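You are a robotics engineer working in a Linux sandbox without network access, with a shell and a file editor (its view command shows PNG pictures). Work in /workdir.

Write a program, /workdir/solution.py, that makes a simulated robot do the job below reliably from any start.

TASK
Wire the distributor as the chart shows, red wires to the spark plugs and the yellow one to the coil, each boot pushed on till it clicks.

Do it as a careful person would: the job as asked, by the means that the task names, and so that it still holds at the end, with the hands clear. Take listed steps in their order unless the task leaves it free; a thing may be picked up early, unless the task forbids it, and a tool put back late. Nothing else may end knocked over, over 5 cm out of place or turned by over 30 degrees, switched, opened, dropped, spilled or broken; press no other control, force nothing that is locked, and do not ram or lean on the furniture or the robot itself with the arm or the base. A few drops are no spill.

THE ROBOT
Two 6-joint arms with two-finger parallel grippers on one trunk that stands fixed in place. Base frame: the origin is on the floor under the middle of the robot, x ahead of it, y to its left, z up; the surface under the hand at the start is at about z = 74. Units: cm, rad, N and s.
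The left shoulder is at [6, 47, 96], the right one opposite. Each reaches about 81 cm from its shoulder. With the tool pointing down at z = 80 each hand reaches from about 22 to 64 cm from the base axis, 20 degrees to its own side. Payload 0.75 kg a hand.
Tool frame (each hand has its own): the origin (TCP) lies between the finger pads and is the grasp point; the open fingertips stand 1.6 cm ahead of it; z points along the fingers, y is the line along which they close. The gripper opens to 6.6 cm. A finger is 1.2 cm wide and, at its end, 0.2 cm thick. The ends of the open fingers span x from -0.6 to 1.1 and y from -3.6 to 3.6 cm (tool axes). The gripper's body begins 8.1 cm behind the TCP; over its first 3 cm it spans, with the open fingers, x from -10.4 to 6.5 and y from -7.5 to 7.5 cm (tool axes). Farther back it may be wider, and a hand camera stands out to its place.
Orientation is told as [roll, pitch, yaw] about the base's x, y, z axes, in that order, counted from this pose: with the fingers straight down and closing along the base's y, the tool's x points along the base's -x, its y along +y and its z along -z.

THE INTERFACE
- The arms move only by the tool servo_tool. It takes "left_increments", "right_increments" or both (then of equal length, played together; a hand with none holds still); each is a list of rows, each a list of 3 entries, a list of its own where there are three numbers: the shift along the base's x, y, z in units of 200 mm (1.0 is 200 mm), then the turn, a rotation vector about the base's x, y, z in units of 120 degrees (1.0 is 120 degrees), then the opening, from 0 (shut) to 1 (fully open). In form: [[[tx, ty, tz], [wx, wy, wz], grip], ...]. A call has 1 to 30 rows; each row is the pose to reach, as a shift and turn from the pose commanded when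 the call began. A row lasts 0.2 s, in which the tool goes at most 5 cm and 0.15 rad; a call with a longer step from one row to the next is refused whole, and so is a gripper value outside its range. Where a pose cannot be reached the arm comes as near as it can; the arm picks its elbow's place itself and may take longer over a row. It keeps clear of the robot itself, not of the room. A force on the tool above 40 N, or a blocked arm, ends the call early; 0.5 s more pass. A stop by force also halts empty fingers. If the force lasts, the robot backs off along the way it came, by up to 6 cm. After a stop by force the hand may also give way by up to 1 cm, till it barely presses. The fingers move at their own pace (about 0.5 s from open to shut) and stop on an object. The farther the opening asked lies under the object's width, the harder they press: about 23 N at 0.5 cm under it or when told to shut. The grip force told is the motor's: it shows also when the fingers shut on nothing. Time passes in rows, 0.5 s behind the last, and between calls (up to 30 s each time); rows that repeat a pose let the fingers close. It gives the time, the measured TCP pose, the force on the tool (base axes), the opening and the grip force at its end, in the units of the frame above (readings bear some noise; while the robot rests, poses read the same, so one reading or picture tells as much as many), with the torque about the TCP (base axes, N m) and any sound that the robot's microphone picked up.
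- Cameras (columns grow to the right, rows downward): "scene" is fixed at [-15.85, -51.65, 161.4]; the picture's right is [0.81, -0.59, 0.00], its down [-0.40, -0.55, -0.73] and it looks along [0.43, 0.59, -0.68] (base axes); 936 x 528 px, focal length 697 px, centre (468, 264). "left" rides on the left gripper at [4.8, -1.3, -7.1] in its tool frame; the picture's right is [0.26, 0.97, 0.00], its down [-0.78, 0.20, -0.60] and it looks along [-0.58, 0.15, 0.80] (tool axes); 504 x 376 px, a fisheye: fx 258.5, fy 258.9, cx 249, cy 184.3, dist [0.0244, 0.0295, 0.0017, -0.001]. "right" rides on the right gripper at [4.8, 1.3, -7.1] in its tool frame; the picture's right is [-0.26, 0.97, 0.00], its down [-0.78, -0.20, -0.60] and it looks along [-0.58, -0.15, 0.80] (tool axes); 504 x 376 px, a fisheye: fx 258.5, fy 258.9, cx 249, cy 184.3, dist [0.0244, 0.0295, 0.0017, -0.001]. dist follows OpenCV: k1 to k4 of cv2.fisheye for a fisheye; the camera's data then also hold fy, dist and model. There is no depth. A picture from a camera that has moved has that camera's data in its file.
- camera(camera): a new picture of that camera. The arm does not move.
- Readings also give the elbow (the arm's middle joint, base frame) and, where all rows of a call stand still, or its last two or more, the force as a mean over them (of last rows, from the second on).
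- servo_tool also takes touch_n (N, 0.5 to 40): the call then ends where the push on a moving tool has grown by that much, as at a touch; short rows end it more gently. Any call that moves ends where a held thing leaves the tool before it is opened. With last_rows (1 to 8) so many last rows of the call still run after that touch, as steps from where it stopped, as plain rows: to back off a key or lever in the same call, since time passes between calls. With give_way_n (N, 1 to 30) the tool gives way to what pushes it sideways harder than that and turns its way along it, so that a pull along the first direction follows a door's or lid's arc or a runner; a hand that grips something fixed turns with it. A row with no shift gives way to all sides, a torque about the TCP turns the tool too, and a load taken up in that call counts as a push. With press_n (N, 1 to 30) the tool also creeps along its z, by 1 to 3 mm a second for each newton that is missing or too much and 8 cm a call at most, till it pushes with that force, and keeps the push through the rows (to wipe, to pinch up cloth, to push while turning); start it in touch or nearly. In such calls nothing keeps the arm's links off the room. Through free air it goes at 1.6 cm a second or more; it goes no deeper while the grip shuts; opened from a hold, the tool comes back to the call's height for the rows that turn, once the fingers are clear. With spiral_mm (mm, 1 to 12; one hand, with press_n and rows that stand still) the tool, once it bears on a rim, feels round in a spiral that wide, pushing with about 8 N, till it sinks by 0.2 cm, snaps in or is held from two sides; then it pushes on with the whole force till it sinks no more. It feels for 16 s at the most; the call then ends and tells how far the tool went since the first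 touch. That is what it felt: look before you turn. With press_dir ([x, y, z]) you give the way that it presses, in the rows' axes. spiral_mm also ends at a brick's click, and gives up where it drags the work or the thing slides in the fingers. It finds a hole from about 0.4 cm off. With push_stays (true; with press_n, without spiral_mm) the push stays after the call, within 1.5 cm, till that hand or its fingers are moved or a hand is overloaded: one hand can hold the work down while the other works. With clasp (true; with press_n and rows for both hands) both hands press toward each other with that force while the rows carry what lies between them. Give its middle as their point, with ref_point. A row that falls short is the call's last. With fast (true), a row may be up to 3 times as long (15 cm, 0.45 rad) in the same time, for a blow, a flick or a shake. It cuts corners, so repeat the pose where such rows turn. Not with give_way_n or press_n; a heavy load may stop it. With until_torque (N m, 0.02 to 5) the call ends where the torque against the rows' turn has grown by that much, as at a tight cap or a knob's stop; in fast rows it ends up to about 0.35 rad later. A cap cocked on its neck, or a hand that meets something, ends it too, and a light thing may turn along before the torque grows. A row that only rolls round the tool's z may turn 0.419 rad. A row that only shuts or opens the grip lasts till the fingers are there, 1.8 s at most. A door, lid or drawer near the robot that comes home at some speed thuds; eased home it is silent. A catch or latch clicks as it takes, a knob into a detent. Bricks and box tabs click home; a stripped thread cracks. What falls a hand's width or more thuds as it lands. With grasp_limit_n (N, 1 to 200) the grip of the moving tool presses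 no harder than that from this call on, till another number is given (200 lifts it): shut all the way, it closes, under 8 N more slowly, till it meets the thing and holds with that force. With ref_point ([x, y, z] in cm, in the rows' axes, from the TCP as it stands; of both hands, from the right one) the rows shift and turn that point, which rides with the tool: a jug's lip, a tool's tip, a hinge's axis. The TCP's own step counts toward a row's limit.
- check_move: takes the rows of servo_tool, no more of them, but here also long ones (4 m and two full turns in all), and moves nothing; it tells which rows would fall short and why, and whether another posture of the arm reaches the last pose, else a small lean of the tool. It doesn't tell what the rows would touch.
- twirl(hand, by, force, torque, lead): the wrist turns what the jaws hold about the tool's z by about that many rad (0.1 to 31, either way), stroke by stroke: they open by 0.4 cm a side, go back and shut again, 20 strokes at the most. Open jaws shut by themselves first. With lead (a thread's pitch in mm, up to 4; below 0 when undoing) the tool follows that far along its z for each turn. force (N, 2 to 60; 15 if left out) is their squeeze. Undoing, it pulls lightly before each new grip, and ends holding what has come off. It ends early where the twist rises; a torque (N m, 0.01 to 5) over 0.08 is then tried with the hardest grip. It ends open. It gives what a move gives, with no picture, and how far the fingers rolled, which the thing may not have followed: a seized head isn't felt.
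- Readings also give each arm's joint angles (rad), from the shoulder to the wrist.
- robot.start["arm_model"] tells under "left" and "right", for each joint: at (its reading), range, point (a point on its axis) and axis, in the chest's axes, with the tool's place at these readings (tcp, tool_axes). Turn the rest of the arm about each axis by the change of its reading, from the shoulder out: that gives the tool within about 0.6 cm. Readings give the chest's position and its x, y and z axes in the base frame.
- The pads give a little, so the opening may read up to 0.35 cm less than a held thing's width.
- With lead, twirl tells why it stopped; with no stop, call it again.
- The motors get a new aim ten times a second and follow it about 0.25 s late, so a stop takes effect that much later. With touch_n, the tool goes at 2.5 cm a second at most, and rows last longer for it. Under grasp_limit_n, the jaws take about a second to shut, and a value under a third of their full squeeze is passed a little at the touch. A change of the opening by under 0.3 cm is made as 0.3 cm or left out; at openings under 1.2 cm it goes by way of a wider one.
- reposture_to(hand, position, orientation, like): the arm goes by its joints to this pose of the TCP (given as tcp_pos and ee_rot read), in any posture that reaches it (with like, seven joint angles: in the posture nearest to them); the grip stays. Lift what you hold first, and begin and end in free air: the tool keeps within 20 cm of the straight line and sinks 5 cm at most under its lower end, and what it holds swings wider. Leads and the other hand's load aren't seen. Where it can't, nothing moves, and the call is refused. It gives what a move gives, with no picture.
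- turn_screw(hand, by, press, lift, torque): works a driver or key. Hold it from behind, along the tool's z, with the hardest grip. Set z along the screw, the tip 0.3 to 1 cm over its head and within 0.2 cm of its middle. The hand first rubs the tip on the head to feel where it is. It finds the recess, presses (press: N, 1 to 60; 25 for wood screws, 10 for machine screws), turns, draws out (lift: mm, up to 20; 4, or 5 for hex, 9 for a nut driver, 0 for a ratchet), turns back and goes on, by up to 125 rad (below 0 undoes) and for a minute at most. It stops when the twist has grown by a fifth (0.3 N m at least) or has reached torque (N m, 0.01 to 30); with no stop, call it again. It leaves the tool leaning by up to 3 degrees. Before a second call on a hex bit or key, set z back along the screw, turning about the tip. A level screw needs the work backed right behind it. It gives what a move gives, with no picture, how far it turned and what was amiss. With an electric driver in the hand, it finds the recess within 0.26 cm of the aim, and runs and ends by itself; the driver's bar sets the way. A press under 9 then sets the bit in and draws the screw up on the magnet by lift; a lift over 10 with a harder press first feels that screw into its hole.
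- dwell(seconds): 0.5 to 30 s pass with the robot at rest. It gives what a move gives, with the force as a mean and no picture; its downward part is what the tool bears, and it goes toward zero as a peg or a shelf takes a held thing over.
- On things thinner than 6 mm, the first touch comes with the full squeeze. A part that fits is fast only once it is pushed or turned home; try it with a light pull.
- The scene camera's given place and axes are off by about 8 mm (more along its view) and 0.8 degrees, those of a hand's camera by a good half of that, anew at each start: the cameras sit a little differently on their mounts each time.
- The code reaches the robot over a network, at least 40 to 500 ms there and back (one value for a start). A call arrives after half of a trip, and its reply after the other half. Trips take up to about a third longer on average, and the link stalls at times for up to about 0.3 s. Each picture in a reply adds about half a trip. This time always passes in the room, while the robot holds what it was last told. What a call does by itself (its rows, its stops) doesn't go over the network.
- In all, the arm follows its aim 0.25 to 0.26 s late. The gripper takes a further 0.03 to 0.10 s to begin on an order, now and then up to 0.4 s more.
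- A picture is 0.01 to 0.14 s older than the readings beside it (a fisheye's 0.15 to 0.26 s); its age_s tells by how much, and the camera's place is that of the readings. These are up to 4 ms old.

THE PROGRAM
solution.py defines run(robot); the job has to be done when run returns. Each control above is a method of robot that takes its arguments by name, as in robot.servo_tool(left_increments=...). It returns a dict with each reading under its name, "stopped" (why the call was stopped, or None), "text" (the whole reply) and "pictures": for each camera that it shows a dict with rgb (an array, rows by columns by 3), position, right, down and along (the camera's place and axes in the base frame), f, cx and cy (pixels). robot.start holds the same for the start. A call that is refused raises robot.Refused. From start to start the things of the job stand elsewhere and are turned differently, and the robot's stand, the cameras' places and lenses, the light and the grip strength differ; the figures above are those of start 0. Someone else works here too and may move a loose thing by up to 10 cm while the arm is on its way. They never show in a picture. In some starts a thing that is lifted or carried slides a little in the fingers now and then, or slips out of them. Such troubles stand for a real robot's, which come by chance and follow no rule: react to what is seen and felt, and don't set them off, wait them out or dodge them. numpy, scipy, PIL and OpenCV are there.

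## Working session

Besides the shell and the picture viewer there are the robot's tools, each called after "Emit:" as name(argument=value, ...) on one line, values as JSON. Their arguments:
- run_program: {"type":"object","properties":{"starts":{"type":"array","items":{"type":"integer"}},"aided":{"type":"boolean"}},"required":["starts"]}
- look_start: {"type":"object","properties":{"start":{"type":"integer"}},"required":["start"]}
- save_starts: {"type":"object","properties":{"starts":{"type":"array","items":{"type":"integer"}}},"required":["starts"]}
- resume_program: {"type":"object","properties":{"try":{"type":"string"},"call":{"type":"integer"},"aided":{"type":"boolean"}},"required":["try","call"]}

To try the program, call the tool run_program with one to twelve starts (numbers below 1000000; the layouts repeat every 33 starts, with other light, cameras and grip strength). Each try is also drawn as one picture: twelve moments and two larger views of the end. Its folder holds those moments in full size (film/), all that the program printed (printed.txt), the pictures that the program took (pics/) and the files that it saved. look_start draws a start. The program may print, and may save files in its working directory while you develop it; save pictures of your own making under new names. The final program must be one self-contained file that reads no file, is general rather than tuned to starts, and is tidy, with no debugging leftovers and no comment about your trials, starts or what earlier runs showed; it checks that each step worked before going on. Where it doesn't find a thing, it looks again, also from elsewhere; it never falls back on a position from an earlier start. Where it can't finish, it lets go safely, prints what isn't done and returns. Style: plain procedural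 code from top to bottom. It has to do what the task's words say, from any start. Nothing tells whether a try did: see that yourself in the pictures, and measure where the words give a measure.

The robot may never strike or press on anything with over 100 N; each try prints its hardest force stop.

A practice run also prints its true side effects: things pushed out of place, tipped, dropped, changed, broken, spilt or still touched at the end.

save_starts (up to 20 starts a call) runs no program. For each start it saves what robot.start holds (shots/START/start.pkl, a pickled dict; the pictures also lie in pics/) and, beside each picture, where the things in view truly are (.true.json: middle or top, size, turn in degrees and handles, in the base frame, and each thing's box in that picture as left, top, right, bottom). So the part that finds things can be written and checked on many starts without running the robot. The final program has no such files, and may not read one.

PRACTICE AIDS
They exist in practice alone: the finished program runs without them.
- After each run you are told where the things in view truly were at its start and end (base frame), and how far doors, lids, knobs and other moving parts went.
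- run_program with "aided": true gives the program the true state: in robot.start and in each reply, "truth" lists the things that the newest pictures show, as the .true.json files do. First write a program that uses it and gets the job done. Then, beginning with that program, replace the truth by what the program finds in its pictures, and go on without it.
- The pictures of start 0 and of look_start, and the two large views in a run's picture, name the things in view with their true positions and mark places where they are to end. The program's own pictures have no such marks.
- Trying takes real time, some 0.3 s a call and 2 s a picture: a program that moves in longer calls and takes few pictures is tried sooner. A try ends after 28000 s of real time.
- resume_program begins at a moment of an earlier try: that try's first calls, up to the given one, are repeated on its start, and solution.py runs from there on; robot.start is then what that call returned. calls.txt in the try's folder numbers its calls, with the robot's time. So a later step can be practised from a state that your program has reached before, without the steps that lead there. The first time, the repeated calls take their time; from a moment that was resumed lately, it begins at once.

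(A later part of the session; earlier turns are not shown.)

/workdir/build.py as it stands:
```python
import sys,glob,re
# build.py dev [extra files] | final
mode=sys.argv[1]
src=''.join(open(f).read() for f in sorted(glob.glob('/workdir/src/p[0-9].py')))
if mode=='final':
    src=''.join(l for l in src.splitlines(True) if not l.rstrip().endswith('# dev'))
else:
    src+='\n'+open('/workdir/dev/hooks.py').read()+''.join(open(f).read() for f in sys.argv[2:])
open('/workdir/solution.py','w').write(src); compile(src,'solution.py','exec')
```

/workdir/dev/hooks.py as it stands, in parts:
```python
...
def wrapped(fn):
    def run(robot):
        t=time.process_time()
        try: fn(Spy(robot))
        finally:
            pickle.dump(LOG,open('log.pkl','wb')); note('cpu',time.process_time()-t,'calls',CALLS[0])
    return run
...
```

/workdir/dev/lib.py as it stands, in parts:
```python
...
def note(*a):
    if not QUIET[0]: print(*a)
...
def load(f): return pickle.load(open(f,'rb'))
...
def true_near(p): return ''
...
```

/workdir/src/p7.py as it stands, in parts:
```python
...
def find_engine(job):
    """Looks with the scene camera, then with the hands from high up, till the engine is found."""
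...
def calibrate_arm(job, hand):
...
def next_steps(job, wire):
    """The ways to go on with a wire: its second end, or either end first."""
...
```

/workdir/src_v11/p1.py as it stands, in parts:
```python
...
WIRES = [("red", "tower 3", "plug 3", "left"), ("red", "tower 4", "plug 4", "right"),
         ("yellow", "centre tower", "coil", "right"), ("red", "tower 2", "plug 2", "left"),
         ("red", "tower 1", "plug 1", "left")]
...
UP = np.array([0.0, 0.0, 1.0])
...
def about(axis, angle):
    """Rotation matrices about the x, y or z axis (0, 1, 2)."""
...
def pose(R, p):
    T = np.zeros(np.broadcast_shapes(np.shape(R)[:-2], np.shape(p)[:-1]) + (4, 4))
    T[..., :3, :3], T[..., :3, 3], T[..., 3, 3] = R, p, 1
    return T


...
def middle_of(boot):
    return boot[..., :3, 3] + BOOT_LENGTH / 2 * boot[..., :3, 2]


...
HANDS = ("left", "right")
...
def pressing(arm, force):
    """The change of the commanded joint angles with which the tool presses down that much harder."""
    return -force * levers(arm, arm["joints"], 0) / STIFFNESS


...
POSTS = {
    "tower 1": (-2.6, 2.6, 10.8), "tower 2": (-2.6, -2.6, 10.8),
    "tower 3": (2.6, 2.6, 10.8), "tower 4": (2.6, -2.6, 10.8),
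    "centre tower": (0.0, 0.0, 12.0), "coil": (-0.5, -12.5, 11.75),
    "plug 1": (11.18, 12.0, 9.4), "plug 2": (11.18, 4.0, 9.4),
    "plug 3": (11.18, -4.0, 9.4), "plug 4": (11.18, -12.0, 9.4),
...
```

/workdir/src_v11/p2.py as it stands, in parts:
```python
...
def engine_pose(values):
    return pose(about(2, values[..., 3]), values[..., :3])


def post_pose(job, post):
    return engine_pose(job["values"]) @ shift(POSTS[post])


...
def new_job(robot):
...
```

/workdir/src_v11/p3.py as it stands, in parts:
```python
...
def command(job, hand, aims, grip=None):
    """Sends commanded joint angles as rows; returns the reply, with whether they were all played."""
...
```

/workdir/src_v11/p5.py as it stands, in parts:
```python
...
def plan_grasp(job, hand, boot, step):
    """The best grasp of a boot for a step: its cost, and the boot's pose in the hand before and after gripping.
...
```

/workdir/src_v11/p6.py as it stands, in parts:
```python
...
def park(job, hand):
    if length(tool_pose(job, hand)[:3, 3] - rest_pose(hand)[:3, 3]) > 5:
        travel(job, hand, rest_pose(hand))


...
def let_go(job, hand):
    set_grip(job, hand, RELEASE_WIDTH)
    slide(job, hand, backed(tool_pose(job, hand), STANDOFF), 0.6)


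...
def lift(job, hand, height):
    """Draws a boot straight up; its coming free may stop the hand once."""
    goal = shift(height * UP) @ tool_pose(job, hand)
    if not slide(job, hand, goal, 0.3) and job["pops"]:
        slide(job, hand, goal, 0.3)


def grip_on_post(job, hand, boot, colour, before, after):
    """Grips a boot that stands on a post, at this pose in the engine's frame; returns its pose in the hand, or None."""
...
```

```bash
cd /workdir && sed -n '1,30p;170,182p;696,830p;1386,1545p;1626,1768p' solution.py
```

```text
"""Wires the distributor: four red plug wires and the yellow coil wire.

A wire is picked off the table by one boot, which is pushed onto one of the
wire's two posts till it clicks.  The other boot then hangs in the air; it is
taken there and pushed onto the other post.  A wire that can't be gripped well
where it lies is moved first, and a first end is seated anew if the second
hangs out of reach.  The outline of the engine in the hand cameras calibrates
the arms and guides each boot onto its post.

Units are cm and rad.  A pose is a 4 x 4 matrix.  A boot's frame has its origin
in the mouth, z toward the cable and x to the side to which the cable falls.
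The engine's frame has its origin on the table under the distributor, x toward
the plugs and y toward plug 1.
"""
from itertools import product

import cv2
import numpy as np
from scipy.spatial.transform import Rotation

cv2.setNumThreads(1)

# The wiring chart: colour, tower, where that wire goes, and on which side to look for a wire first.
WIRES = [("red", "tower 3", "plug 3", "left"), ("red", "tower 4", "plug 4", "right"),
         ("yellow", "centre tower", "coil", "right"), ("red", "tower 2", "plug 2", "left"),
         ("red", "tower 1", "plug 1", "left")]

# ------------------------------------------------------------------ geometry

UP = np.array([0.0, 0.0, 1.0])
TABLE = 74.0
FINGER = np.array([(-7.0, 2.8, 3.4), (-4.0, 2.05, 2.1), (-1.0, 1.3, 1.0), (1.6, 0.6, 0.25)])  # z, half width, thickness
BOOT_LENGTH = 4.2
BOOT_PROFILE = [(0.0, 0.8), (0.12, 0.9), (2.8, 0.88), (3.5, 0.56), (BOOT_LENGTH, 0.47)]
POSTS = {
    "tower 1": (-2.6, 2.6, 10.8), "tower 2": (-2.6, -2.6, 10.8),
    "tower 3": (2.6, 2.6, 10.8), "tower 4": (2.6, -2.6, 10.8),
    "centre tower": (0.0, 0.0, 12.0), "coil": (-0.5, -12.5, 11.75),
    "plug 1": (11.18, 12.0, 9.4), "plug 2": (11.18, 4.0, 9.4),
    "plug 3": (11.18, -4.0, 9.4), "plug 4": (11.18, -12.0, 9.4),
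}
# log brightness, log red/green and log blue/green of each material; then their spreads
LOOKS = {

# -------------------------------------------------------------------- motion

GAZE = 0.25


def tool_pose(job, hand, joints=None):
    """Where the tool truly is at these joint readings."""
    arm = job[hand]
    return forward(arm, (arm["joints"] if joints is None else joints) + joint_error(job["values"], hand))


def joints_for(job, hand, T):
    return inverse(job[hand], T) - joint_error(job["values"], hand)


def listen(job, reply):
    """Counts the clicks of boots that go home, and the pops of boots that come off."""
    heard = " ".join(line for line in reply["text"].splitlines() if line.startswith("heard"))
    job["clicks"] += heard.count("snap") + heard.count("click")
    job["pops"] += heard.count("pop")
    return reply


def command(job, hand, aims, grip=None):
    """Sends commanded joint angles as rows; returns the reply, with whether they were all played."""
    arm = job[hand]
    arm["grip"] = arm["grip"] if grip is None else grip
    origin, poses = forward(arm, arm["aim"]), forward(arm, np.array(aims))
    turns = Rotation.from_matrix(poses[:, :3, :3] @ origin[:3, :3].T).as_rotvec() / np.radians(120)
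    steps = (poses[:, :3, 3] - origin[:3, 3]) / 20
    rows = [[step, turn, arm["grip"]] for step, turn in zip(steps.tolist(), turns.tolist())]
    reply = listen(job, job["robot"].servo_tool(**{hand + "_increments": rows}))
    R = Rotation.from_euler("xyz", reply[hand + "_ee_rot"]).as_matrix() * [-1, 1, -1]
    arm["joints"], arm["width"] = inverse(arm, pose(R, reply[hand + "_tcp_pos"])), reply[hand + "_width"]
    played = not reply["stopped"] and "out of reach" not in reply["text"]
    if played:
        arm["aim"] = aims[-1]
    elif "the commanded pose is now the measured one" in reply["text"]:
        arm["aim"] = arm["joints"]
    else:
        arm["aim"] = eased(arm) + pressing(arm, reply[hand + "_contact_force"][2])
    return dict(reply, played=played)


def follow(job, hand, knots, grip=None, pace=1.0):
    """Moves along straight lines in joint space, making up for friction; returns whether it came to the end."""
    arm = job[hand]
    knots = np.vstack([arm["joints"], knots])
    fine = np.linspace(0, len(knots) - 1, 20 * len(knots))
    path = np.transpose([np.interp(fine, np.arange(len(knots)), joint) for joint in knots.T])
    poses = forward(arm, path)
    steps = nudge_of(invert(poses[:-1]) @ poses[1:])
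    rows = np.max([length(steps[:, :3]) / 0.1, length(steps[:, 3:]) / 3.2, length(np.diff(path, axis=0)) / 0.17], 0)
    rows = np.r_[0, np.cumsum(rows)] / pace
    ticks = np.arange(np.ceil(rows[-1] + min(3, 2.5 * np.sqrt(rows[-1])) + 0.01)) + 0.5
    done = np.r_[0, np.cumsum(np.minimum(np.minimum(ticks / 2, ticks[::-1] / 4), 1))]
    path = np.transpose([np.interp(done / done[-1] * rows[-1], rows, joint) for joint in path.T])
    aims, lag = [], arm["joints"] - arm["aim"]
    for before, joints in zip(path, path[1:]):
        lag = np.clip(lag - np.clip(25 * (joints - before), -0.02, 0.02), *slack(arm, joints))
        aims.append(joints - lag)
    aims += [aims[-1]] * (1 + (len(aims) > 6))
    for first in range(0, len(aims), 30):
        if not command(job, hand, aims[first:first + 30], grip)["played"]:
            return False
    arm["aim"] = arm["aim"] + 0.5 * (arm["joints"] - knots[-1])
    return True


def slide(job, hand, goal, pace):
    """Moves the tool to a pose along a straight line; returns whether nothing held it up."""
    here = tool_pose(job, hand)
    step = nudge_of(invert(here) @ goal)
    parts = np.linspace(0, 1, 2 + int(length(step[3:]) / 1.5))[1:, None]
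    played = follow(job, hand, joints_for(job, hand, here @ nudge(parts * step)), pace=pace)
    return played and length((tool_pose(job, hand) - goal)[:3, 3]) < 0.6


def travel(job, hand, goal, held=None, anchor=None):
    """Takes the open hand, or the boot that it holds, to a pose by a clear way: straight, or up and over.

    A boot may also come in level at the end.  The anchor is the post on which its wire already sits.
    """
    arm, here = job[hand], tool_pose(job, hand)
    ways = grid([0, 5, 11, 18], [0, 4, 10, 18], [0, 1], [0] if held is None else [0, 6])
    rise, fall, arched, run_in = ways.T[..., None]
    entry = shift(-run_in * level(heading_of(goal[:3, 2]))) @ goal
    ends = np.stack([shift(rise * UP) @ here, shift(fall * UP) @ entry], 1)
    knots = joints_for(job, hand, ends)
    middle = tool_pose(job, hand, knots.mean(1))
    middle[:, :3, 3] = ends[:, :, :3, 3].mean(1) + 3 * UP
    middle = np.where(arched > 0, joints_for(job, hand, middle), knots.mean(1))
    knots = np.clip([knots[:, 0], middle, knots[:, 1], joints_for(job, hand, entry)], JOINT_LOW, JOINT_HIGH)
    knots = np.stack(np.broadcast_arrays(arm["joints"], *knots, joints_for(job, hand, goal)), 1)
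    parts = np.linspace(0, 1, 8)[1:, None]
    paths = (knots[:, :-1, None] + parts * np.diff(knots, axis=1)[:, :, None]).reshape(len(knots), -1, 6)
    poses, balls = tool_pose(job, hand, paths), hand_balls(hand, FULL_WIDTH if held is None else 2, held)
    cost = length(np.diff(poses[..., :3, 3], axis=1)).sum(1) + 8 * length(np.diff(knots, axis=1)).sum(1)
    apart = [length(place(poses, balls[:, :3]) - place(end, balls[:, :3])).min(-1) for end in (here, goal)]
    for prisms, margin, weight in ((solids(job), 4, 1), (cables(job, anchor), 6, 0.5)):
        first, last = clearance(job, np.stack([here, goal]), balls, prisms)
        wanted = np.minimum(margin, np.minimum(first + 0.4 * apart[0], last + 0.4 * apart[1]))
        lack = np.maximum(wanted - clearance(job, poses, balls, prisms), 0)
        cost += weight * (20 * lack.max(1) + 3 * (lack ** 2).sum(1))
    if anchor in job["seated"]:
        tail = [0, 0, BOOT_LENGTH + 2, 1]
        taut = length(poses @ held @ tail - post_pose(job, anchor) @ tail).max(1)
        cost += 10 * np.maximum(taut - 20, 0) ** 1.5
    elif held is not None:
        ends = dangling(poses @ held)[..., -1, :]
        cost += (snag(job, poses @ held)[:, 1:] * length(np.diff(ends, axis=1))).sum(1)
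        if ends[0, 0, 2] < TABLE + 1 and prism_distance(ends[0, 0] - TABLE * UP, ROBOT_STAND) < 16:
            cost -= 2 * rise[:, 0]  # a low way would push the far end under the stand
    return follow(job, hand, knots[cost.argmin(), 1:], *((1.0, 1.0) if held is None else (0.0, 0.7)))


def look(job, camera):
    """A new view, with the camera's pose as the calibration has it."""
    view = view_of(job, camera, listen(job, job["robot"].camera(camera=camera))["pictures"][camera])
    view["tracked"] = calibrate(job, view)
    view["pose"] = camera_pose(job, view, job["values"])
    return view


def gazing(job, hand, target, distance, heading, pitch, spin=0.0):
    """Tool poses from which the camera sees a target ahead of the fingertips."""
    R = tool_axes(heading, pitch) @ about(2, np.asarray(spin)) @ about(1, np.asarray(GAZE))
    eye = target - np.asarray(distance)[..., None] * tool_axes(heading, pitch)[..., 2]
    return pose(R, eye - R @ job[hand]["mount"][:3, 3])


# --------------------------------------------------------------------- boots

BOOT_RADIUS = 0.9
def lift(job, hand, height):
    """Draws a boot straight up; its coming free may stop the hand once."""
    goal = shift(height * UP) @ tool_pose(job, hand)
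    if not slide(job, hand, goal, 0.3) and job["pops"]:
        slide(job, hand, goal, 0.3)


def grip_on_post(job, hand, boot, colour, before, after):
    """Grips a boot that stands on a post, at this pose in the engine's frame; returns its pose in the hand, or None."""
    def grasp(distance):
        return backed(engine_pose(job["values"]) @ boot @ invert(before), distance)

    make_room(job, hand)
    job["failed"].append(grasp(0))
    if not travel(job, hand, grasp(STANDOFF)):
        return None
    set_grip(job, hand, READY_WIDTH)
    arrived = all(look(job, hand) and slide(job, hand, grasp(distance), 0.5) for distance in (STANDOFF, 3, 0, 0))
    held = grip_boot(job, hand, colour, after) if arrived else None
    if held is None:
        let_go(job, hand)
    return held


def pull_off(job, hand, post, colour, held):
    """Pulls a gripped boot off its post; returns its pose in the hand, or None."""
    lift(job, hand, 5)
    if job["pops"]:
        job["pops"] -= 1
        del job["seated"][post], job["placed"][post]
        held = boot_in_hand(job, hand, colour, held, known=False)[0]
        if holding(job, hand):
            return held
    let_go(job, hand)
    return None


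def pull_clear(job, hand):
    """Lays a boot that was just gripped down again, a little farther from the engine."""
    here = tool_pose(job, hand)
    out = 4 * np.sign(here[1, 3] - job["values"][1])
    for y, z in ((0.3 * out, 1.5), (out, 1.5), (out, 0.1)):
        slide(job, hand, shift([0, y, z]) @ here, 0.5)


def put_down(job, hand, held):
    """Lifts a wire by the boot that is held, and draws it out on the table beside the engine."""
    held = boot_pose(middle_of(held), held[:3, 2], UP)
    x, y, spin = grid([-4, 2, 8, 14], SIDE[hand] * np.array([26, 31]), SPINS[::2]).T
    low = engine_pose(job["values"]) @ pose(about(2, spin) @ about(1, 1.4), np.c_[x, y, np.full(len(x), 1.8)])
    tools = np.stack([shift(12 * level(spin) + 24 * UP) @ low, low]) @ invert(held)
    cost = strain(joints_for(job, hand, tools)).sum(0) + 3 * snag(job, low) - 6 * np.cos(spin) + 0.1 * x
    cost += 3 * np.maximum(1 - clearance(job, tools, hand_balls(hand, RELEASE_WIDTH), solids(job)), 0).sum(0)
    for goal in (shift(17 * UP) @ tool_pose(job, hand), *tools[:, cost.argmin()]):
        if holding(job, hand):
            travel(job, hand, goal, held)


def push_home(job, hand):
    """Pushes straight down in steps of some newtons till it clicks, and eases off."""
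    arm = job[hand]
    step = pressing(arm, 3)
    for _ in range(10):
        reply = command(job, hand, [arm["aim"] + step])
        if job["clicks"] or not reply["played"] or reply[hand + "_contact_force"][2] > 31:
            break
    command(job, hand, np.linspace(arm["aim"], eased(arm), 5)[1:])


def grip_higher(job, hand, held):
    """Grips a boot that is nearly home anew, farther from its mouth; returns its pose in the hand."""
    boot = tool_pose(job, hand) @ held
    set_grip(job, hand, HOLD_WIDTH + 0.7)
    slide(job, hand, shift((overhang(held) + 0.5) * UP) @ tool_pose(job, hand), 0.3)
    set_grip(job, hand, 0)
    return invert(tool_pose(job, hand)) @ boot


def stand_upright(job, hand, held, step, spin):
    """Raises a first end beside the engine, and leans it to the side to which its cable is to swing."""
    x, y, z, lean = grid([0, 6, -5], SIDE[hand] * np.array([30, 36, 23, 16]), [16, 22, 12], [0.55, 0.3]).T
    boots = raised(job, step["post"], spin, np.c_[x, y, z], lean)
    tools = boots @ invert(held)
    cost = strain(joints_for(job, hand, tools)) + snag(job, boots) - 10 * lean
    cost += 0.05 * np.abs(x) + 0.3 * np.abs(np.abs(y) - 32) + 0.1 * np.abs(z - 16)
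    cost += 3 * np.maximum(3 - clearance(job, tools, hand_balls(hand, HOLD_WIDTH), solids(job) + cables(job)), 0)
    if travel(job, hand, tools[cost.argmin()], held):
        listen(job, job["robot"].dwell(seconds=1.5))


def seat(job, hand, held, step):
    """Carries a held boot to its post and pushes it on; returns whether it clicked."""
    post, anchored, origin = step["post"], step["other"] in job["seated"], job[hand]["joints"]
    planned, spin, pushes, blocks, unseen, height, bias = None, None, 0, 0, 0, np.inf, np.zeros(3)

    def over(height):
        return post_pose(job, post) @ pose(about(2, spin), bias + height * UP) @ invert(held)

    def on_post(held):
        return shift(-bias) @ invert(post_pose(job, post)) @ tool_pose(job, hand) @ held

    job["clicks"] = 0
    if length(on_post(held)[:3, 3]) < 1:
        push_home(job, hand)
        boot = on_post(boot_in_hand(job, hand, step["colour"], held)[0])
        if job["clicks"] or boot[2, 3] < 0.2:
            job["seated"][post] = job["placed"][post] = heading_of(boot[:3, 0])
            return True
        lift(job, hand, 4)
    for _ in range(24):
        if planned is None or (height > 2.1 and length(nudge_of(invert(planned) @ held) * [3, 3, 0, 1, 1, 1]) > 0.7):
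            cost = spin_costs(job, hand, held, step, origin)
            if cost.min() > OUT_OF_QUESTION:
                return False
            if spin is None and not anchored:
                stand_upright(job, hand, held, step, SPINS[cost.argmin()])
            spin, planned, height = SPINS[cost.argmin()], held, 4.2
            if holding(job, hand) and not travel(job, hand, over(height), held, step["other"]):
                if length(tool_pose(job, hand)[:3, 3] - over(height)[:3, 3]) > 3:
                    return False
        if not holding(job, hand) or job["pops"]:
            return False
        job["placed"][post] = spin
        seen, fit = boot_in_hand(job, hand, step["colour"], held)
        held, unseen = seen if fit > 0.5 else held, 0 if fit else unseen + 1
        if unseen == 2 or held[2, 2] > -0.17:  # out of sight, or pivoted till it stands across the fingers
            lift(job, hand, 3)
            return False
        boot = on_post(held)
        aside, height, lean = length(boot[:2, 3]), boot[2, 3], length(boot[:2, 2])
        if aside > 4:
            planned = None
            continue
        if height < 1.7 and aside < 0.25 and lean < 0.25:
            slide(job, hand, over(0.4), 0.3)
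            push_home(job, hand)
            seen, fit = boot_in_hand(job, hand, step["colour"], held)
            mouth, pushes, planned = on_post(seen)[:3, 3], pushes + 1, None
            if not job["clicks"] and fit > 0.6 and mouth[2] < 1.1 and length(mouth[:2]) < 0.5:
                bias = bias + 0.7 * mouth * [1, 1, 0]
                held = grip_higher(job, hand, seen) if mouth[2] < overhang(seen) + 0.3 else seen
            if job["clicks"]:
                job["seated"][post] = spin
                return True
            goal = shift(3.2 * UP) @ tool_pose(job, hand)
        elif height < 2.0:
            goal = shift((2.6 - height) * UP) @ tool_pose(job, hand)
        elif aside > 0.7 or lean > 0.17:
            goal = over(3.4)
        else:
            goal = over(1.2 if height < 3 and aside < 0.2 else 2.5)
        height += goal[2, 3] - tool_pose(job, hand)[2, 3]
        blocks += not slide(job, hand, goal, 0.4)
        if pushes == 3 or blocks == 5:
            break
    return False


# ----------------------------------------------------------------------- job



def put_on(job, hand, held, step):
    """Seats a held boot, or else takes it back to where it hung or lay; then lets go."""
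    origin = tool_pose(job, hand)
    seated = seat(job, hand, held, step)
    if not seated and holding(job, hand):
        job["failed"].append(origin)
        if origin[2, 3] < TABLE + 2.5 or (step["other"] in job["seated"] and not job["pops"]):
            travel(job, hand, shift(1.8 * UP) @ origin, held, step["other"])
        else:
            put_down(job, hand, held)
    job["lost"] = [] if holding(job, hand) else [tool_pose(job, hand)[:3, 3]]
    let_go(job, hand)


def fit_end(job, steps):
    """One attempt to find, pick and seat a boot; returns whether a boot was found."""
    choice = choose_boot(job, steps)
    if choice is None:
        return False
    hand, boot, step = choice
    held = pick(job, hand, boot, step)
    if held is not None and step["post"]:
        put_on(job, hand, held, step)
    elif held is not None:
        if by_engine(job, boot):
            pull_clear(job, hand)
        else:
            put_down(job, hand, held)
        let_go(job, hand)
    return True


def reseat(job, wire, post):
    """Grips the boot on a post again; returns whether it got hold of it.

    A loose boot is pushed home.  A seated one is taken off and seated otherwise, for its wire to hang within reach.
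    """
    loose = post not in job["seated"]
    stands = pose(about(2, job["placed" if loose else "seated"][post]), POSTS[post] + 0.5 * loose * UP)
    there = engine_pose(job["values"]) @ stands
    boot = {"state": np.r_[middle_of(there), UP], "lies": False, "bow": there[:3, 0]}
    bare = dict(job, seated={name: spin for name, spin in job["seated"].items() if name != post})
    steps = [step for step in next_steps(bare, wire) if step["post"] == post or not loose]
    plans = [(hand, step, *plan_grasp(bare, hand, boot, step)) for hand in hands_for(boot["state"]) for step in steps]
    hand, step, cost, *grasp = min(plans, key=lambda plan: plan[2] + 8 * (plan[0] != wire[3]))
    held = grip_on_post(job, hand, stands, step["colour"], *grasp) if cost < OUT_OF_QUESTION else None
    if held is not None and not loose:
        held = pull_off(job, hand, post, step["colour"], held)
    if held is not None:
        job["failed"], job["shunned"] = [], []
        put_on(job, hand, held, step)
    return held is not None


def boot_shows(job, view, post, colour):
    """The share of a seated boot's silhouette that has its colour, or None if it is out of sight."""
    eye = invert(post_pose(job, post)) @ view["pose"]
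    points = grid([-0.55, 0, 0.55], [0.6, 1.2, 1.8, 2.4]) @ [unit(np.cross(UP, eye[:3, 3])), UP]
    pixels, offsets = project(view, place(invert(eye), points)), points - eye[:3, 3]
    own, other = (sample(coverage(view, c), pixels) for c in (colour, "yellow" if colour == "red" else "red"))
    clear = cast(ENGINE, eye[:3, 3] + POSTS[post], unit(offsets))[0] > length(offsets) - 1
    clear &= inside(view, pixels, 8) & ((other < 0.8) | (own > 0.8))
    return np.mean(own[clear] > (0.8 if colour == "red" else 0.4)) if view["tracked"] and clear.sum() > 5 else None


def check_boots(job):
    """Looks at the engine from both sides, and forgets the boots that are off their posts.

    A boot that was placed on a post and still shows there, but doesn't count as seated, is loose.
    """
    views = [look_at(job, hand, on_engine(job, 5, 0, 13), 26, -0.8 * SIDE[hand], 0.75) for hand in HANDS]
    shares = {}
    for colour, *ends, _ in WIRES:
        for post in set(ends) & set(job["placed"]):
            seen = [boot_shows(job, view, post, colour) for view in views]
            shares[post] = min([share for share in seen if share is not None], default=0.85)
    for rank, post in enumerate(sorted(job["seated"], key=shares.get)):
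        if shares[post] < (0.9 if rank < job["pops"] else 0.2):
            del job["seated"][post]
    for post, share in shares.items():
        if post not in job["seated"] and share < 0.65:
            del job["placed"][post]
    job["pops"] = 0


def next_steps(job, wire):
    """The ways to go on with a wire: its second end, or either end first."""
    colour, tower, end, side = wire
    steps = [{"colour": colour, "post": post, "other": other, "side": side}
             for post, other in ((tower, end), (end, tower)) if post not in job["seated"]]
    if len(steps) == 1:
        return steps
    hangs = np.array([hang_costs(job, step) for step in steps])
    return [dict(step, hang=hang) for step, hang in zip(steps, hangs - hangs.min())]


def wire_up(job):
    """Fits one end after the other, always finishing a wire before beginning the next."""
    tries, stage = dict.fromkeys(WIRES, 0), None
    while True:
        if job["pops"] or len(job["placed"]) > len(job["seated"]) or len(job["seated"]) == len(POSTS):
            check_boots(job)
        wires = [wire for wire in WIRES if ends_on(job, wire) < 2 and tries[wire] < MOST_TRIES]
        if not wires:
            return
        wire = max(wires, key=lambda wire: ends_on(job, wire))
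        if stage != (wire, set(job["seated"])):
            stage, steps = (wire, set(job["seated"])), next_steps(job, wire)
            job.update(failed=[], shunned=[], lost=[], searches=0)
        loose = [step["post"] for step in steps if step["post"] in job["placed"]]
        found = any(reseat(job, wire, post) for post in loose) or fit_end(job, steps)
        job["searches"] += 1
        tries[wire] += 1 if found else 3
        if ends_on(job, wire) == 1 and tries[wire] < MOST_TRIES and (not found or len(job["failed"]) > 2):
            check_boots(job)
            if stage == (wire, set(job["seated"])):
                post = steps[0]["other"]
                job["hung"].append((post, job["seated"][post]))
                reseat(job, wire, post)


def run(robot):
    job = new_job(robot)
    try:
        for hand in HANDS:
            follow(job, hand, inverse(job[hand], rest_pose(hand)), 1.0)
        if find_engine(job):
            for hand in HANDS:
                calibrate_arm(job, hand)
            wire_up(job)
            for hand in HANDS:
                park(job, hand)
        else:
            print("The engine was not found.")
    except robot.Refused as refusal:
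        print("A move was refused:", refusal)
        for hand in HANDS:
            set_grip(job, hand, FULL_WIDTH)
    for post in POSTS:
        if post not in job["seated"]:
            print("Not done: no boot on the", post)
```

```bash
cd /workdir && sed -n '556,597p;1207,1250p;1292,1328p;1550,1582p' solution.py; tail -3 runs/044_start1013/calls.txt; tail -3 runs/043_start1000/calls.txt
```

```text
def let_drift(job, hand, travel):
    """The wandering part of the joint errors is forgotten as the joints travel."""
    keep = np.ones(len(DOUBT))
    keep[AT[hand + " drift"]] = np.exp(-travel / 0.6 - 0.02)
    job["values"] = job["values"] * keep
    job["doubt"] = job["doubt"] * np.outer(keep, keep) + np.diag((1 - keep ** 2) * DOUBT ** 2)


def view_of(job, camera, picture):
    view = develop(picture)
    view["camera"] = camera
    if camera in HANDS:
        arm = job[camera]
        let_drift(job, camera, length(arm["joints"] - arm["seen at"]))
        view["joints"] = arm["seen at"] = arm["joints"]
        to_camera = invert(camera_mount(job, camera, job["values"]))
        for side in (-1, 1):
            corners = [(0.2 + x * half, side * (arm["width"] / 2 + y * thick), z)
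                       for z, half, thick in FINGER for x in (-1, 1) for y in (0, 1)]
            pixels = project(view, place(to_camera, np.array(corners)))
            cv2.fillConvexPoly(view["fingers"], cv2.convexHull(pixels.astype(np.int32)), 1)
    return view


def new_job(robot):
    start = robot.start
    job = {"robot": robot, "values": 0 * DOUBT, "doubt": np.diag(DOUBT ** 2),
           "placed": {}, "seated": {}, "hung": [], "clicks": 0, "pops": 0}
    for hand in HANDS:
        arm = {"shoulder": np.add(start["chest position"], start["arm_model"][hand]["point"][1]),
               "joints": SENSE[hand] * np.array(start[hand + "_joint angles"])[JOINTS],
               "grip": 1.0, "width": start[hand + "_width"]}
        arm["seen at"], arm["aim"] = arm["joints"], eased(arm)
        arm["mount"] = invert(forward(arm, arm["joints"])) @ develop(start["pictures"][hand])["reported"]
        job[hand] = arm
    return job


# ----------------------------------------------------------------- clearance

SLIPS = [(0, 0), (0.35, 0), (-0.35, 0), (0, 0.9), (0, -0.9), (0.7, 0), (-0.7, 0), (1.05, 0), (-1.05, 0)]


def rest_pose(hand):
    return pose(tool_axes(0, 0.2), [33, 47 * SIDE[hand], 108])


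def park(job, hand):
    if length(tool_pose(job, hand)[:3, 3] - rest_pose(hand)[:3, 3]) > 5:
        travel(job, hand, rest_pose(hand))


def make_room(job, hand):
    park(job, "left" if hand == "right" else "right")


def look_at(job, hand, target, distance, heading, pitch):
    """Looks at a place from as near to the given direction as the arm allows."""
    turn, lean, farther = grid(np.arange(-1.5, 1.6, 0.25), np.arange(0, 1.2, 0.15), [-4, 0, 5, 10]).T
    tools = gazing(job, hand, target, distance + farther, heading + turn, lean)
    cost = strain(joints_for(job, hand, tools)) + 2 * np.abs(turn) + 3 * np.abs(lean - pitch) + 0.2 * np.abs(farther)
    cost += 5 * np.maximum(4 - clearance(job, tools, hand_balls(hand, FULL_WIDTH), solids(job) + cables(job)), 0)
    sights = target + np.linspace(0.1, 0.8, 8)[:, None] * (place(tools, job[hand]["mount"][None, :3, 3]) - target)
    cost += 2 * np.maximum(3 - prism_distance(sights - TABLE * UP, ROBOT_STAND), 0).max(-1)
    make_room(job, hand)
    if cost.min() < OUT_OF_QUESTION:
        travel(job, hand, tools[cost.argmin()])
    return look(job, hand)


def set_grip(job, hand, width):
    command(job, hand, [job[hand]["aim"]] * 2, width / FULL_WIDTH)


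def holding(job, hand):
    return job[hand]["grip"] == 0 and 1.25 < job[hand]["width"] < 2.1


def let_go(job, hand):
    set_grip(job, hand, RELEASE_WIDTH)
    slide(job, hand, backed(tool_pose(job, hand), STANDOFF), 0.6)


def free_boots(job, view, colour):


def boot_in_hand(job, hand, colour, held, known=True):
    """Measures how the boot sits between the fingers; returns that pose and how well it fits.

    A known pose is given up only for one that suits the picture clearly better.
    """
    view = look(job, hand)
    to_camera = invert(camera_mount(job, hand, job["values"]))
    tool = view["pose"] @ to_camera
    best = fit_boot(view, colour, to_camera @ held, 0.015, 0.04) if known else None
    grip, to_beat = shift((held @ [0, 0, GRIP_SPOT, 1])[:3]), max(best["fit"] + 0.2, 0.7) if best else 0.5 * known
    for pivot, slip in SLIPS:
        if best and best["fit"] > 0.78:
            break
        guess = grip @ nudge([0, pivot, 0, 0, 0, 0]) @ invert(grip) @ held @ shift(slip * UP)
        boot = fit_boot(view, colour, to_camera @ guess, 0.15, 0.4)
        score = boot["fit"] - 0.3 * length(boot["state"][3:] - (tool @ held)[:3, 2]) if boot else 0
        if score > to_beat:
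            best, to_beat = boot, score + 0.05
    if best is None:
        return held, 0
    held = invert(tool) @ boot_pose(best["state"][:3], best["state"][3:], (tool @ held)[:3, 0])
    return held, best["fit"]


def grip_boot(job, hand, colour, held):
    """Shuts the fingers; returns the boot's pose in them if they hold its thick part, else None."""
    set_grip(job, hand, 0)
    if not holding(job, hand):
        return None
    held, fit = boot_in_hand(job, hand, colour, held, known=False)
    along = (0.2 - held[0, 3]) / held[0, 2]
    return held if fit > 0 and 0.5 < along < 2.7 and (held @ [0, 0, along, 1])[2] < 1.5 else None


def note_hang(job, boot, step):


def on_engine(job, x, y, z):
    return (engine_pose(job["values"]) @ [x, y, z, 1])[:3]


def find_engine(job):
    """Looks with the scene camera, then with the hands from high up, till the engine is found."""
    for camera, y in (("scene", 0), ("left", 12), ("right", 0), ("left", 0), ("right", 12)):
        if camera in HANDS:
            lookout = gazing(job, camera, np.array([42, y, 80]), 38, -0.5 * SIDE[camera], 0.3)
            follow(job, camera, inverse(job[camera], lookout))
        view = view_of(job, camera, job["robot"].camera(camera=camera)["pictures"][camera])
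        search_engine(job, view)
        found = calibrate(job, view)
        if camera in HANDS:
            follow(job, camera, inverse(job[camera], rest_pose(camera)))
        if found:
            return True
    return False


def calibrate_arm(job, hand):
    make_room(job, hand)
    for angles in CALIBRATION_VIEWS * [SIDE[hand], 1, SIDE[hand]]:
        T = gazing(job, hand, on_engine(job, 5, 0, 8), 26, *angles)
        gap = clearance(job, T, hand_balls(hand, FULL_WIDTH), solids(job))
        if joint_room(joints_for(job, hand, T)) > 0 and gap > 2.5:
            travel(job, hand, T)
            look(job, hand)


def lookouts(job, step):
351 761.6 s servo_tool
352 761.9 s camera
353 766.7 s servo_tool
442 911.5 s servo_tool
443 911.6 s camera
444 916.4 s servo_tool
```

```bash
cd /workdir && ls shots | head -3 && cat > dev/pulltest.py <<'E'

def pulltest(robot):
    import json
    posts=json.load(open('/workdir/pull.json'))
    import glob
    s0=pickle.load(open(sorted(glob.glob('/workdir/shots/*/start.pkl'))[0],'rb'))
    r=dict(robot.dwell(seconds=0.5))
    r['arm_model']=robot.start.get('arm_model',s0['arm_model'])
    r['pictures']={h:robot.camera(camera=h)['pictures'][h] for h in HANDS}
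    robot.start=r
    job=new_job(robot)
    job.update(failed=[],shunned=[],lost=[],searches=0)
    note('engine',find_engine(job))
    def truth(post):
        robot.camera(camera='scene'); return true_near(middle_of(post_pose(job,post)))
    job['seated']={p:0.0 for p in POSTS}
    for post,hand in posts:
        calibrate_arm(job,hand)
        note(post,'before',truth(post))
        wire=[w for w in WIRES if post in w][0]
        stands=pose(about(2,np.pi),POSTS[post]+0*UP)
        there=engine_pose(job['values'])@stands
        boot={'state':np.r_[middle_of(there),UP],'lies':False,'bow':there[:3,0]}
        bare=dict(job,seated={n:s for n,s in job['seated'].items() if n!=post})
        step=next_steps(bare,wire)[0]
        cost,*grasp=plan_grasp(bare,hand,boot,step)
        note('cost',cost)
        held=grip_on_post(job,hand,stands,wire[0],*grasp)
        note('held',held is not None,truth(post))
        if held is None: continue
        arm=job[hand]; job['pops']=0
        st=pressing(arm,-2)
        for k in range(22):
            rep=command(job,hand,[arm['aim']+st])
            note(k,rep[hand+'_contact_force'],rep[hand+'_tcp_pos'],truth(post),'pops',job['pops'])
            if job['pops'] or not rep['played'] or rep[hand+'_contact_force'][2]<-30: break
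        let_go(job,hand); park(job,hand)
run=wrapped(pulltest)
E
echo '[["plug 3","right"],["plug 1","left"]]' > pull.json && python build.py dev dev/pulltest.py && echo ok
```

```text
0
1
10
ok
```

Emit:
resume_program(try="044_start1013", call=353, aided=true)

```text
start 1013: the program ran to its end; ended at 930 s after 84 calls; force stops 0; side effects: none; picture: runs/045_start1013/film.png
truly, at the start (base frame, cm): red plug wire middle [37.6, 30.8, 74.4]; red boot middle [22.7, 28.4, 74.9], turned -90.0 degrees; red boot middle [52.5, 28.5, 74.9], turned -90.0 degrees; red plug wire middle [37.1, 37.3, 74.4]; red boot middle [22.1, 35.7, 74.9], turned -93.0 degrees; red boot middle [51.9, 34.0, 74.9], turned -93.0 degrees; red plug wire middle [37.6, 45.7, 74.4]; red boot middle [23.3, 41.2, 74.9], turned -82.0 degrees; red boot middle [52.7, 45.5, 74.9], turned -82.0 degrees; red plug wire middle [44.4, -18.3, 74.4]; red boot middle [29.6, -14.0, 74.9], turned -92.0 degrees; red boot middle [59.7, -19.8, 74.9], turned -108.0 degrees; yellow coil wire middle [49.4, -19.2, 75.0]; yellow boot middle [39.1, -30.5, 74.9], turned 127.0 degrees; yellow boot middle [62.3, -11.1, 74.9], turned 133.0 degrees; wiring chart middle [68.3, 40.6, 87.3], turned -87.0 degrees
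truly, at the end (base frame, cm): red plug wire middle [38.4, 3.5, 94.5]; red boot middle [34.1, 7.6, 86.9], turned 77.0 degrees; red boot middle [42.8, 0.8, 85.7], turned -76.0 degrees; red plug wire middle [36.3, 6.1, 93.9]; red boot middle [28.9, 2.4, 86.9], turned -86.0 degrees; red boot middle [42.7, 9.1, 85.5], turned 94.0 degrees; red plug wire middle [31.5, 18.6, 88.5]; red boot middle [28.9, 7.6, 86.9], turned -85.0 degrees; red boot middle [34.4, 30.0, 79.4], turned 64.0 degrees; red plug wire middle [40.0, -0.8, 94.0]; red boot middle [34.1, 2.4, 86.9], turned 5.0 degrees; red boot middle [43.0, -7.0, 85.7], turned 138.0 degrees; yellow coil wire middle [32.2, -0.9, 95.9]; yellow boot middle [31.0, -7.5, 87.9], turned 126.0 degrees; yellow boot middle [31.5, 5.0, 88.1], turned -29.0 degrees; wiring chart middle [68.3, 40.6, 87.3], turned -87.0 degrees
```

```bash
cd /workdir && cp final_v11.py solution.py && cut -c1-220 runs/045_start1013/notes.txt
```

```text
track scene blur 18.8 [591] [881] chi2 1.6
engine scene True [32.16  5.12 74.   -0.  ]
engine True
  route [ 0 10  1  0] cost 114 cable lack 1.8
  cmd right 26 t 775.8 F [0.3, 2.4, 4.9] w 6.59 None 
   miss [-0.42 -0.17  0.02] mrad [ 9. -7.  8.  1.  6. 12.] moved [1392.  712. -185. -821. -628. 2053.] at [ 1.38  0.29  1.74 -0.78  0.82  2.05]
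track right blur 20.6 [399] [840] chi2 2.0
  route [18 10  1  0] cost 159 cable lack 2.0
  cmd right 30 t 783.2 F [10.1, 11.8, 4.4] w 6.59 None 
  cmd right 20 t 788.0 F [1.1, 1.7, 5.9] w 6.59 None 
   miss [-0.15 -0.2   0.04] mrad [-1. -8. 10.  4.  1. -3.] moved [-667. -126.  466. 2761. -320.  210.] at [0.72 0.16 2.21 1.98 0.5  2.27]
track right blur 14.7 [306] [626] chi2 2.0
  route [11 18  1  0] cost 200 cable lack 3.2
  cmd right 30 t 795.4 F [-7.4, -10.4, -7.2] w 6.59 None 
  cmd right 30 t 802.2 F [-0.1, 3.7, 7.1] w 6.59 None 
  cmd right 18 t 806.6 F [0.2, 3.3, 5.2] w 6.59 None 
   miss [-0.18  0.13  0.06] mrad [ 6.  2. -4.  3.  5. -2.] moved [  693.    85.  -279. -3205.   224. -2728.] at [ 1.42  0.23  1.94 -1.22  0.73 -0.46]
track right blur 7.2 [332] [699] chi2 1.3
  route [11 10  1  0] cost 103 cable lack 1.4
  cmd right 30 t 814.1 F [1.8, 1.9, 5.5] w 6.59 None 
  cmd right 8 t 816.5 F [3.8, 2.3, 5.1] w 6.59 None 
   miss [ 0.06 -0.11 -0.03] mrad [-5.  0.  4.  8.  1. -5.] moved [-808.  228. -507. 1993.  423.  183.] at [ 0.61  0.46  1.43  0.77  1.16 -0.28]
track right blur 3.7 [432] [824] chi2 0.8
plug 3 before TRUE [42.7, 0.7, 85.7] y-77 t11
cost 107.76071410115411
  route [ 0 10  1  0] cost 62 cable lack 1.3
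  cmd right 23 t 823.1 F [5.5, 4.0, 6.1] w 6.59 None 
   miss [-0.08  0.16 -0.06] mrad [ 2.  0.  4.  7. -6. -2.] moved [   18.   399.  -546.   -32.   211. -1322.] at [ 0.63  0.86  0.89  0.75  1.37 -1.6 ]
  cmd right 2 t 824.5 F [-2.4, -0.7, 3.5] w 3.43 None 
track right blur 4.0 [150] [455] chi2 0.7
  cmd right 3 t 826.5 F [-2.3, 0.0, -7.0] w 3.46 None 
   miss [-0.15 -0.02 -0.18] mrad [ 2.  4. -3. -5.  7.  8.] moved [-2. -3. -7. -6.  7.  3.] at [ 0.63  0.86  0.89  0.75  1.37 -1.6 ]
track right blur 1.3 [153] [465] chi2 0.3
  cmd right 6 t 828.9 F [-3.5, -2.0, 6.9] w 3.4 None 
   miss [-0.09  0.09  0.41] mrad [  1. -10.   8.   7.  -3.   3.] moved [ 32.  34.  10.  13. -62. -12.] at [ 0.66  0.9   0.89  0.76  1.31 -1.61]
track right blur 2.0 [147] [464] chi2 0.7
  cmd right 7 t 831.6 F [-14.8, -16.0, 10.4] w 3.4 None 
   miss [0.62 0.16 1.61] mrad [ -8. -19. -10.  14.  -2.   2.] moved [ 33.  54. -14.   2. -47.  -3.] at [ 0.69  0.95  0.89  0.76  1.26 -1.61]
  cmd right 2 t 832.9 F [0.6, -2.8, 13.1] w 2.94 None 
  cmd right 9 t 835.5 F [-3.2, -1.1, -8.5] w 2.92 None 
   miss [-0.57 -0.   -1.1 ] mrad [  9.  10.  12. -11.   2.  -3.] moved [-68. -82.   2. -14. 104.   3.] at [ 0.62  0.85  0.87  0.76  1.37 -1.59]
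held False TRUE [42.8, 0.8, 85.7] y-76 t10
  route [0 0 1 0] cost 86 cable lack 0.6
  cmd right 27 t 842.1 F [10.2, 1.2, 6.2] w 6.59 None 
   miss [ 0.02 -0.17 -0.11] mrad [ -8.   0.   3.   2.  -4. -11.] moved [ -634. -1285.  1050.  -707.    69.  1600.] at [-0.   -0.43  1.93  0.04  1.44  0.  ]
  route [ 0 10  1  0] cost 73 cable lack 0.0
  cmd left 24 t 847.8 F [-0.3, 1.7, 3.9] w 6.56 None 
   miss [0.01 0.06 0.16] mrad [ -3.  -5.   4.  12.   2. -13.] moved [-1317.   446.   179.   825.  -724. -2132.] at [-1.33  0.02  2.12  0.86  0.71 -2.13]
track left blur 19.3 [135] [841] chi2 2.2
  route [5 0 0 0] cost 59 cable lack 0.6
  cmd left 30 t 855.1 F [1.3, -0.2, 5.2] w 6.56 None 
  cmd left 11 t 858.1 F [-0.8, -0.9, 4.0] w 6.56 None 
   miss [-0.15 -0.13  0.04] mrad [-5. -2. -1.  9. -2. -5.] moved [  873.    10.   298. -2635.   -16.  -102.] at [-0.46  0.02  2.42 -1.76  0.69 -2.24]
track left blur 18.9 [236] [600] chi2 2.3
  route [ 0 10  0  0] cost 82 cable lack 0.3
  cmd left 30 t 865.5 F [2.5, -1.6, -7.2] w 6.56 None 
  cmd left 30 t 872.3 F [1.8, -1.4, -6.9] w 6.56 None 
  cmd left 12 t 875.5 F [-1.6, -0.8, 6.4] w 6.56 None 
   miss [-0.03 -0.01  0.03] mrad [ -2.  -1.   3.  11.   1. -10.] moved [-902.  -34. -120. 3155.  -34. 2559.] at [-1.37 -0.01  2.3   1.4   0.66  0.31]
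track left blur 18.9 [291] [669] chi2 2.0
  route [5 4 1 0] cost 63 cable lack 0.9
  cmd left 30 t 882.9 F [2.1, -0.4, 5.4] w 6.56 None 
  cmd left 5 t 884.7 F [1.4, -0.9, 6.2] w 6.56 None 
   miss [ 0.1  -0.04  0.13] mrad [ 1.  2. -7. -0.  5. -5.] moved [  915.   330.  -613. -2140.   539.   194.] at [-0.45  0.32  1.69 -0.73  1.2   0.5 ]
track left blur 13.9 [353] [891] chi2 0.7
plug 1 before TRUE [42.7, 17.1, 85.5] y75 t2
cost 1.7646258921874467
  route [0 4 1 0] cost 26 cable lack 0.0
  cmd left 17 t 890.0 F [2.4, 0.3, 6.4] w 6.56 None 
   miss [-0.04  0.03  0.02] mrad [ 0. -1.  1.  3.  1. -1.] moved [  54. -121.  481. -571. -595. 1445.] at [-0.4   0.2   2.17 -1.3   0.61  1.94]
  cmd left 2 t 891.4 F [-3.1, 1.9, 3.0] w 3.35 None 
track left blur 16.7 [118] [863] chi2 4.2
  cmd left 3 t 893.4 F [1.8, -3.0, -5.9] w 3.35 None 
   miss [-0.04  0.08 -0.11] mrad [-0.  1.  0.  8. -2. -7.] moved [  1.  -1.  -0. -10.  -1.   9.] at [-0.4   0.2   2.17 -1.3   0.61  1.94]
track left blur 16.7 [120] [848] chi2 4.4
  cmd left 7 t 896.1 F [-8.5, 5.6, 4.0] w 3.35 None 
   miss [-0.05 -0.04  0.01] mrad [ 0.  0. -1.  3.  4. -6.] moved [-48.  88. -45. -99. -39.  74.] at [-0.44  0.28  2.12 -1.39  0.57  2.01]
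track left blur 20.0 [347] [821] chi2 3.7
  cmd left 6 t 898.8 F [-7.7, 6.1, 4.7] w 3.35 None 
   miss [ 0.13 -0.   -0.02] mrad [ 2.  4. -5.  4.  3. -1.] moved [ -40.   71.  -33. -100.  -60.   81.] at [-0.48  0.36  2.09 -1.48  0.51  2.08]
track left blur 3.5 [307] [651] chi2 0.4
  cmd left 2 t 900.5 F [8.1, -3.1, -3.6] w 3.35 None 
   miss [ 0.05 -0.07 -0.14] mrad [-2.  5. -5.  5. -2. -2.] moved [-3. -4.  5. -3. -4.  1.] at [-0.48  0.36  2.09 -1.48  0.51  2.08]
  cmd left 2 t 901.8 F [9.0, -2.7, -0.2] w 1.65 None 
track left blur 1.8 [322] [715] chi2 0.1
  still None
  held mouth [ 1.31 -0.03  1.4 ] axis [-0.71  0.03 -0.7 ] fit 0.89 w 1.65 world [42.71 16.89 85.55  0.02  0.04  1.  ] TRUE [42.7, 17.1, 85.5] y75 t2
held True TRUE [42.7, 17.1, 85.5] y76 t2
  cmd left 1 t 903.7 F [11.9, -4.5, -1.9] w 1.65 None 
0 [11.9, -4.5, -1.9] [42.11, 17.02, 85.02] TRUE [42.7, 17.1, 85.5] y76 t2 pops 0
  cmd left 1 t 905.1 F [5.9, -5.1, -7.1] w 1.65 None 
1 [5.9, -5.1, -7.1] [42.11, 17.03, 85.03] TRUE [42.7, 17.1, 85.5] y76 t2 pops 0
  cmd left 1 t 906.5 F [8.1, -3.6, -7.6] w 1.65 None 
2 [8.1, -3.6, -7.6] [42.1, 17.03, 85.04] TRUE [42.7, 17.1, 85.5] y76 t1 pops 0
  cmd left 1 t 908.0 F [8.5, -4.5, -9.7] w 1.65 None 
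3 [8.5, -4.5, -9.7] [42.1, 17.03, 85.05] TRUE [42.7, 17.1, 85.5] y76 t1 pops 0
  cmd left 1 t 909.3 F [5.4, -5.5, -7.7] w 1.65 None 
4 [5.4, -5.5, -7.7] [42.1, 17.04, 85.07] TRUE [42.7, 17.1, 85.6] y76 t1 pops 0
  cmd left 1 t 910.7 F [8.2, -6.2, -10.8] w 1.65 None 
5 [8.2, -6.2, -10.8] [42.11, 17.03, 85.1] TRUE [42.7, 17.1, 85.6] y76 t1 pops 0
  cmd left 1 t 912.0 F [3.4, -1.8, -11.6] w 1.65 None 
6 [3.4, -1.8, -11.6] [42.11, 17.0, 85.16] TRUE [42.7, 17.0, 85.6] y75 t1 pops 0
  cmd left 1 t 913.5 F [4.2, -2.3, -13.5] w 1.65 None 
7 [4.2, -2.3, -13.5] [42.09, 17.0, 85.19] TRUE [42.7, 17.1, 85.7] y76 t1 pops 0
  cmd left 1 t 914.9 F [6.3, 1.1, -14.4] w 1.65 None 
8 [6.3, 1.1, -14.4] [42.11, 17.0, 85.23] TRUE [42.7, 17.1, 85.7] y76 t1 pops 0
  cmd left 1 t 916.2 F [2.9, 0.9, -18.8] w 1.65 None 
9 [2.9, 0.9, -18.8] [42.11, 17.01, 85.24] TRUE [42.7, 17.1, 85.7] y76 t2 pops 0
  cmd left 1 t 917.6 F [0.1, -0.2, -21.1] w 1.65 None 
10 [0.1, -0.2, -21.1] [42.12, 17.01, 85.3] TRUE [42.7, 17.1, 85.8] y76 t2 pops 0
  cmd left 1 t 919.0 F [4.0, 0.7, -19.7] w 1.65 None 
11 [4.0, 0.7, -19.7] [42.12, 17.04, 85.38] TRUE [42.7, 17.1, 85.9] y76 t2 pops 0
   TEXT 80 left joints allow a turn about the tool's z of: [0.873, -5.061] | heard: pop
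  cmd left 1 t 920.4 F [-0.2, 3.6, -8.4] w 1.57 None 
12 [-0.2, 3.6, -8.4] [42.38, 16.72, 86.65] TRUE [42.9, 16.9, 87.2] y85 t3 pops 1
  cmd left 2 t 922.2 F [1.0, -1.5, -7.4] w 2.86 None 
  cmd left 9 t 924.8 F [10.3, -6.9, -6.7] w 2.86 None 
   miss [-0.07 -0.01 -0.04] mrad [-1.  0.  1.  1.  1.  2.] moved [  93. -177.  101.  171.   77. -125.] at [-0.39  0.13  2.17 -1.32  0.59  1.96]
  route [0 0 0 0] cost 54 cable lack 0.0
  cmd left 23 t 930.3 F [3.0, -0.3, -7.0] w 6.56 None 
   miss [0.03 0.06 0.05] mrad [-1. -3.  1.  5. -4.  0.] moved [  387.  -560.  -231.  1348.   830. -1938.] at [-0.01 -0.43  1.94  0.03  1.42  0.02]
cpu 4.29899454 calls 84
```

```bash
cd /workdir && python - <<'E'
s=open('dev/pulltest.py').read()
s=s.replace("        calibrate_arm(job,hand)\n","        if post==posts[0][0]: calibrate_arm(job,hand)\n")
s=s.replace("        let_go(job,hand); park(job,hand)","        if job['pops']: del job['seated'][post]; lift(job,hand,4)\n        let_go(job,hand); park(job,hand)")
open('dev/pulltest.py','w').write(s)
E
echo '[["plug 4","right"],["plug 3","right"]]' > pull.json && python build.py dev dev/pulltest.py && echo ok
```

```text
ok
```

Emit:
resume_program(try="044_start1013", call=353, aided=true)

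```text
start 1013: the program ran to its end; ended at 919 s after 112 calls; force stops 0; side effects: none; picture: runs/046_start1013/film.png
truly, at the start (base frame, cm): red plug wire middle [37.6, 30.8, 74.4]; red boot middle [22.7, 28.4, 74.9], turned -90.0 degrees; red boot middle [52.5, 28.5, 74.9], turned -90.0 degrees; red plug wire middle [37.1, 37.3, 74.4]; red boot middle [22.1, 35.7, 74.9], turned -93.0 degrees; red boot middle [51.9, 34.0, 74.9], turned -93.0 degrees; red plug wire middle [37.6, 45.7, 74.4]; red boot middle [23.3, 41.2, 74.9], turned -82.0 degrees; red boot middle [52.7, 45.5, 74.9], turned -82.0 degrees; red plug wire middle [44.4, -18.3, 74.4]; red boot middle [29.6, -14.0, 74.9], turned -92.0 degrees; red boot middle [59.7, -19.8, 74.9], turned -108.0 degrees; yellow coil wire middle [49.4, -19.2, 75.0]; yellow boot middle [39.1, -30.5, 74.9], turned 127.0 degrees; yellow boot middle [62.3, -11.1, 74.9], turned 133.0 degrees; wiring chart middle [68.3, 40.6, 87.3], turned -87.0 degrees
truly, at the end (base frame, cm): red plug wire middle [32.7, -2.7, 89.6]; red boot middle [34.1, 7.6, 86.9], turned 77.0 degrees; red boot middle [33.3, -11.1, 79.2], turned -91.0 degrees; red plug wire middle [36.3, 6.1, 93.9]; red boot middle [28.9, 2.4, 86.9], turned -86.0 degrees; red boot middle [42.7, 9.1, 85.5], turned 94.0 degrees; red plug wire middle [35.7, 13.0, 93.7]; red boot middle [28.9, 7.6, 86.9], turned -84.0 degrees; red boot middle [42.7, 17.1, 85.5], turned 76.0 degrees; red plug wire middle [41.9, -4.0, 89.1]; red boot middle [34.2, 2.3, 87.0], turned 5.0 degrees; red boot middle [46.9, -12.8, 79.0], turned 93.0 degrees; yellow coil wire middle [32.2, -0.9, 95.9]; yellow boot middle [31.0, -7.5, 87.9], turned 126.0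 degrees; yellow boot middle [31.5, 5.0, 88.1], turned -29.0 degrees; wiring chart middle [68.3, 40.6, 87.3], turned -87.0 degrees
```

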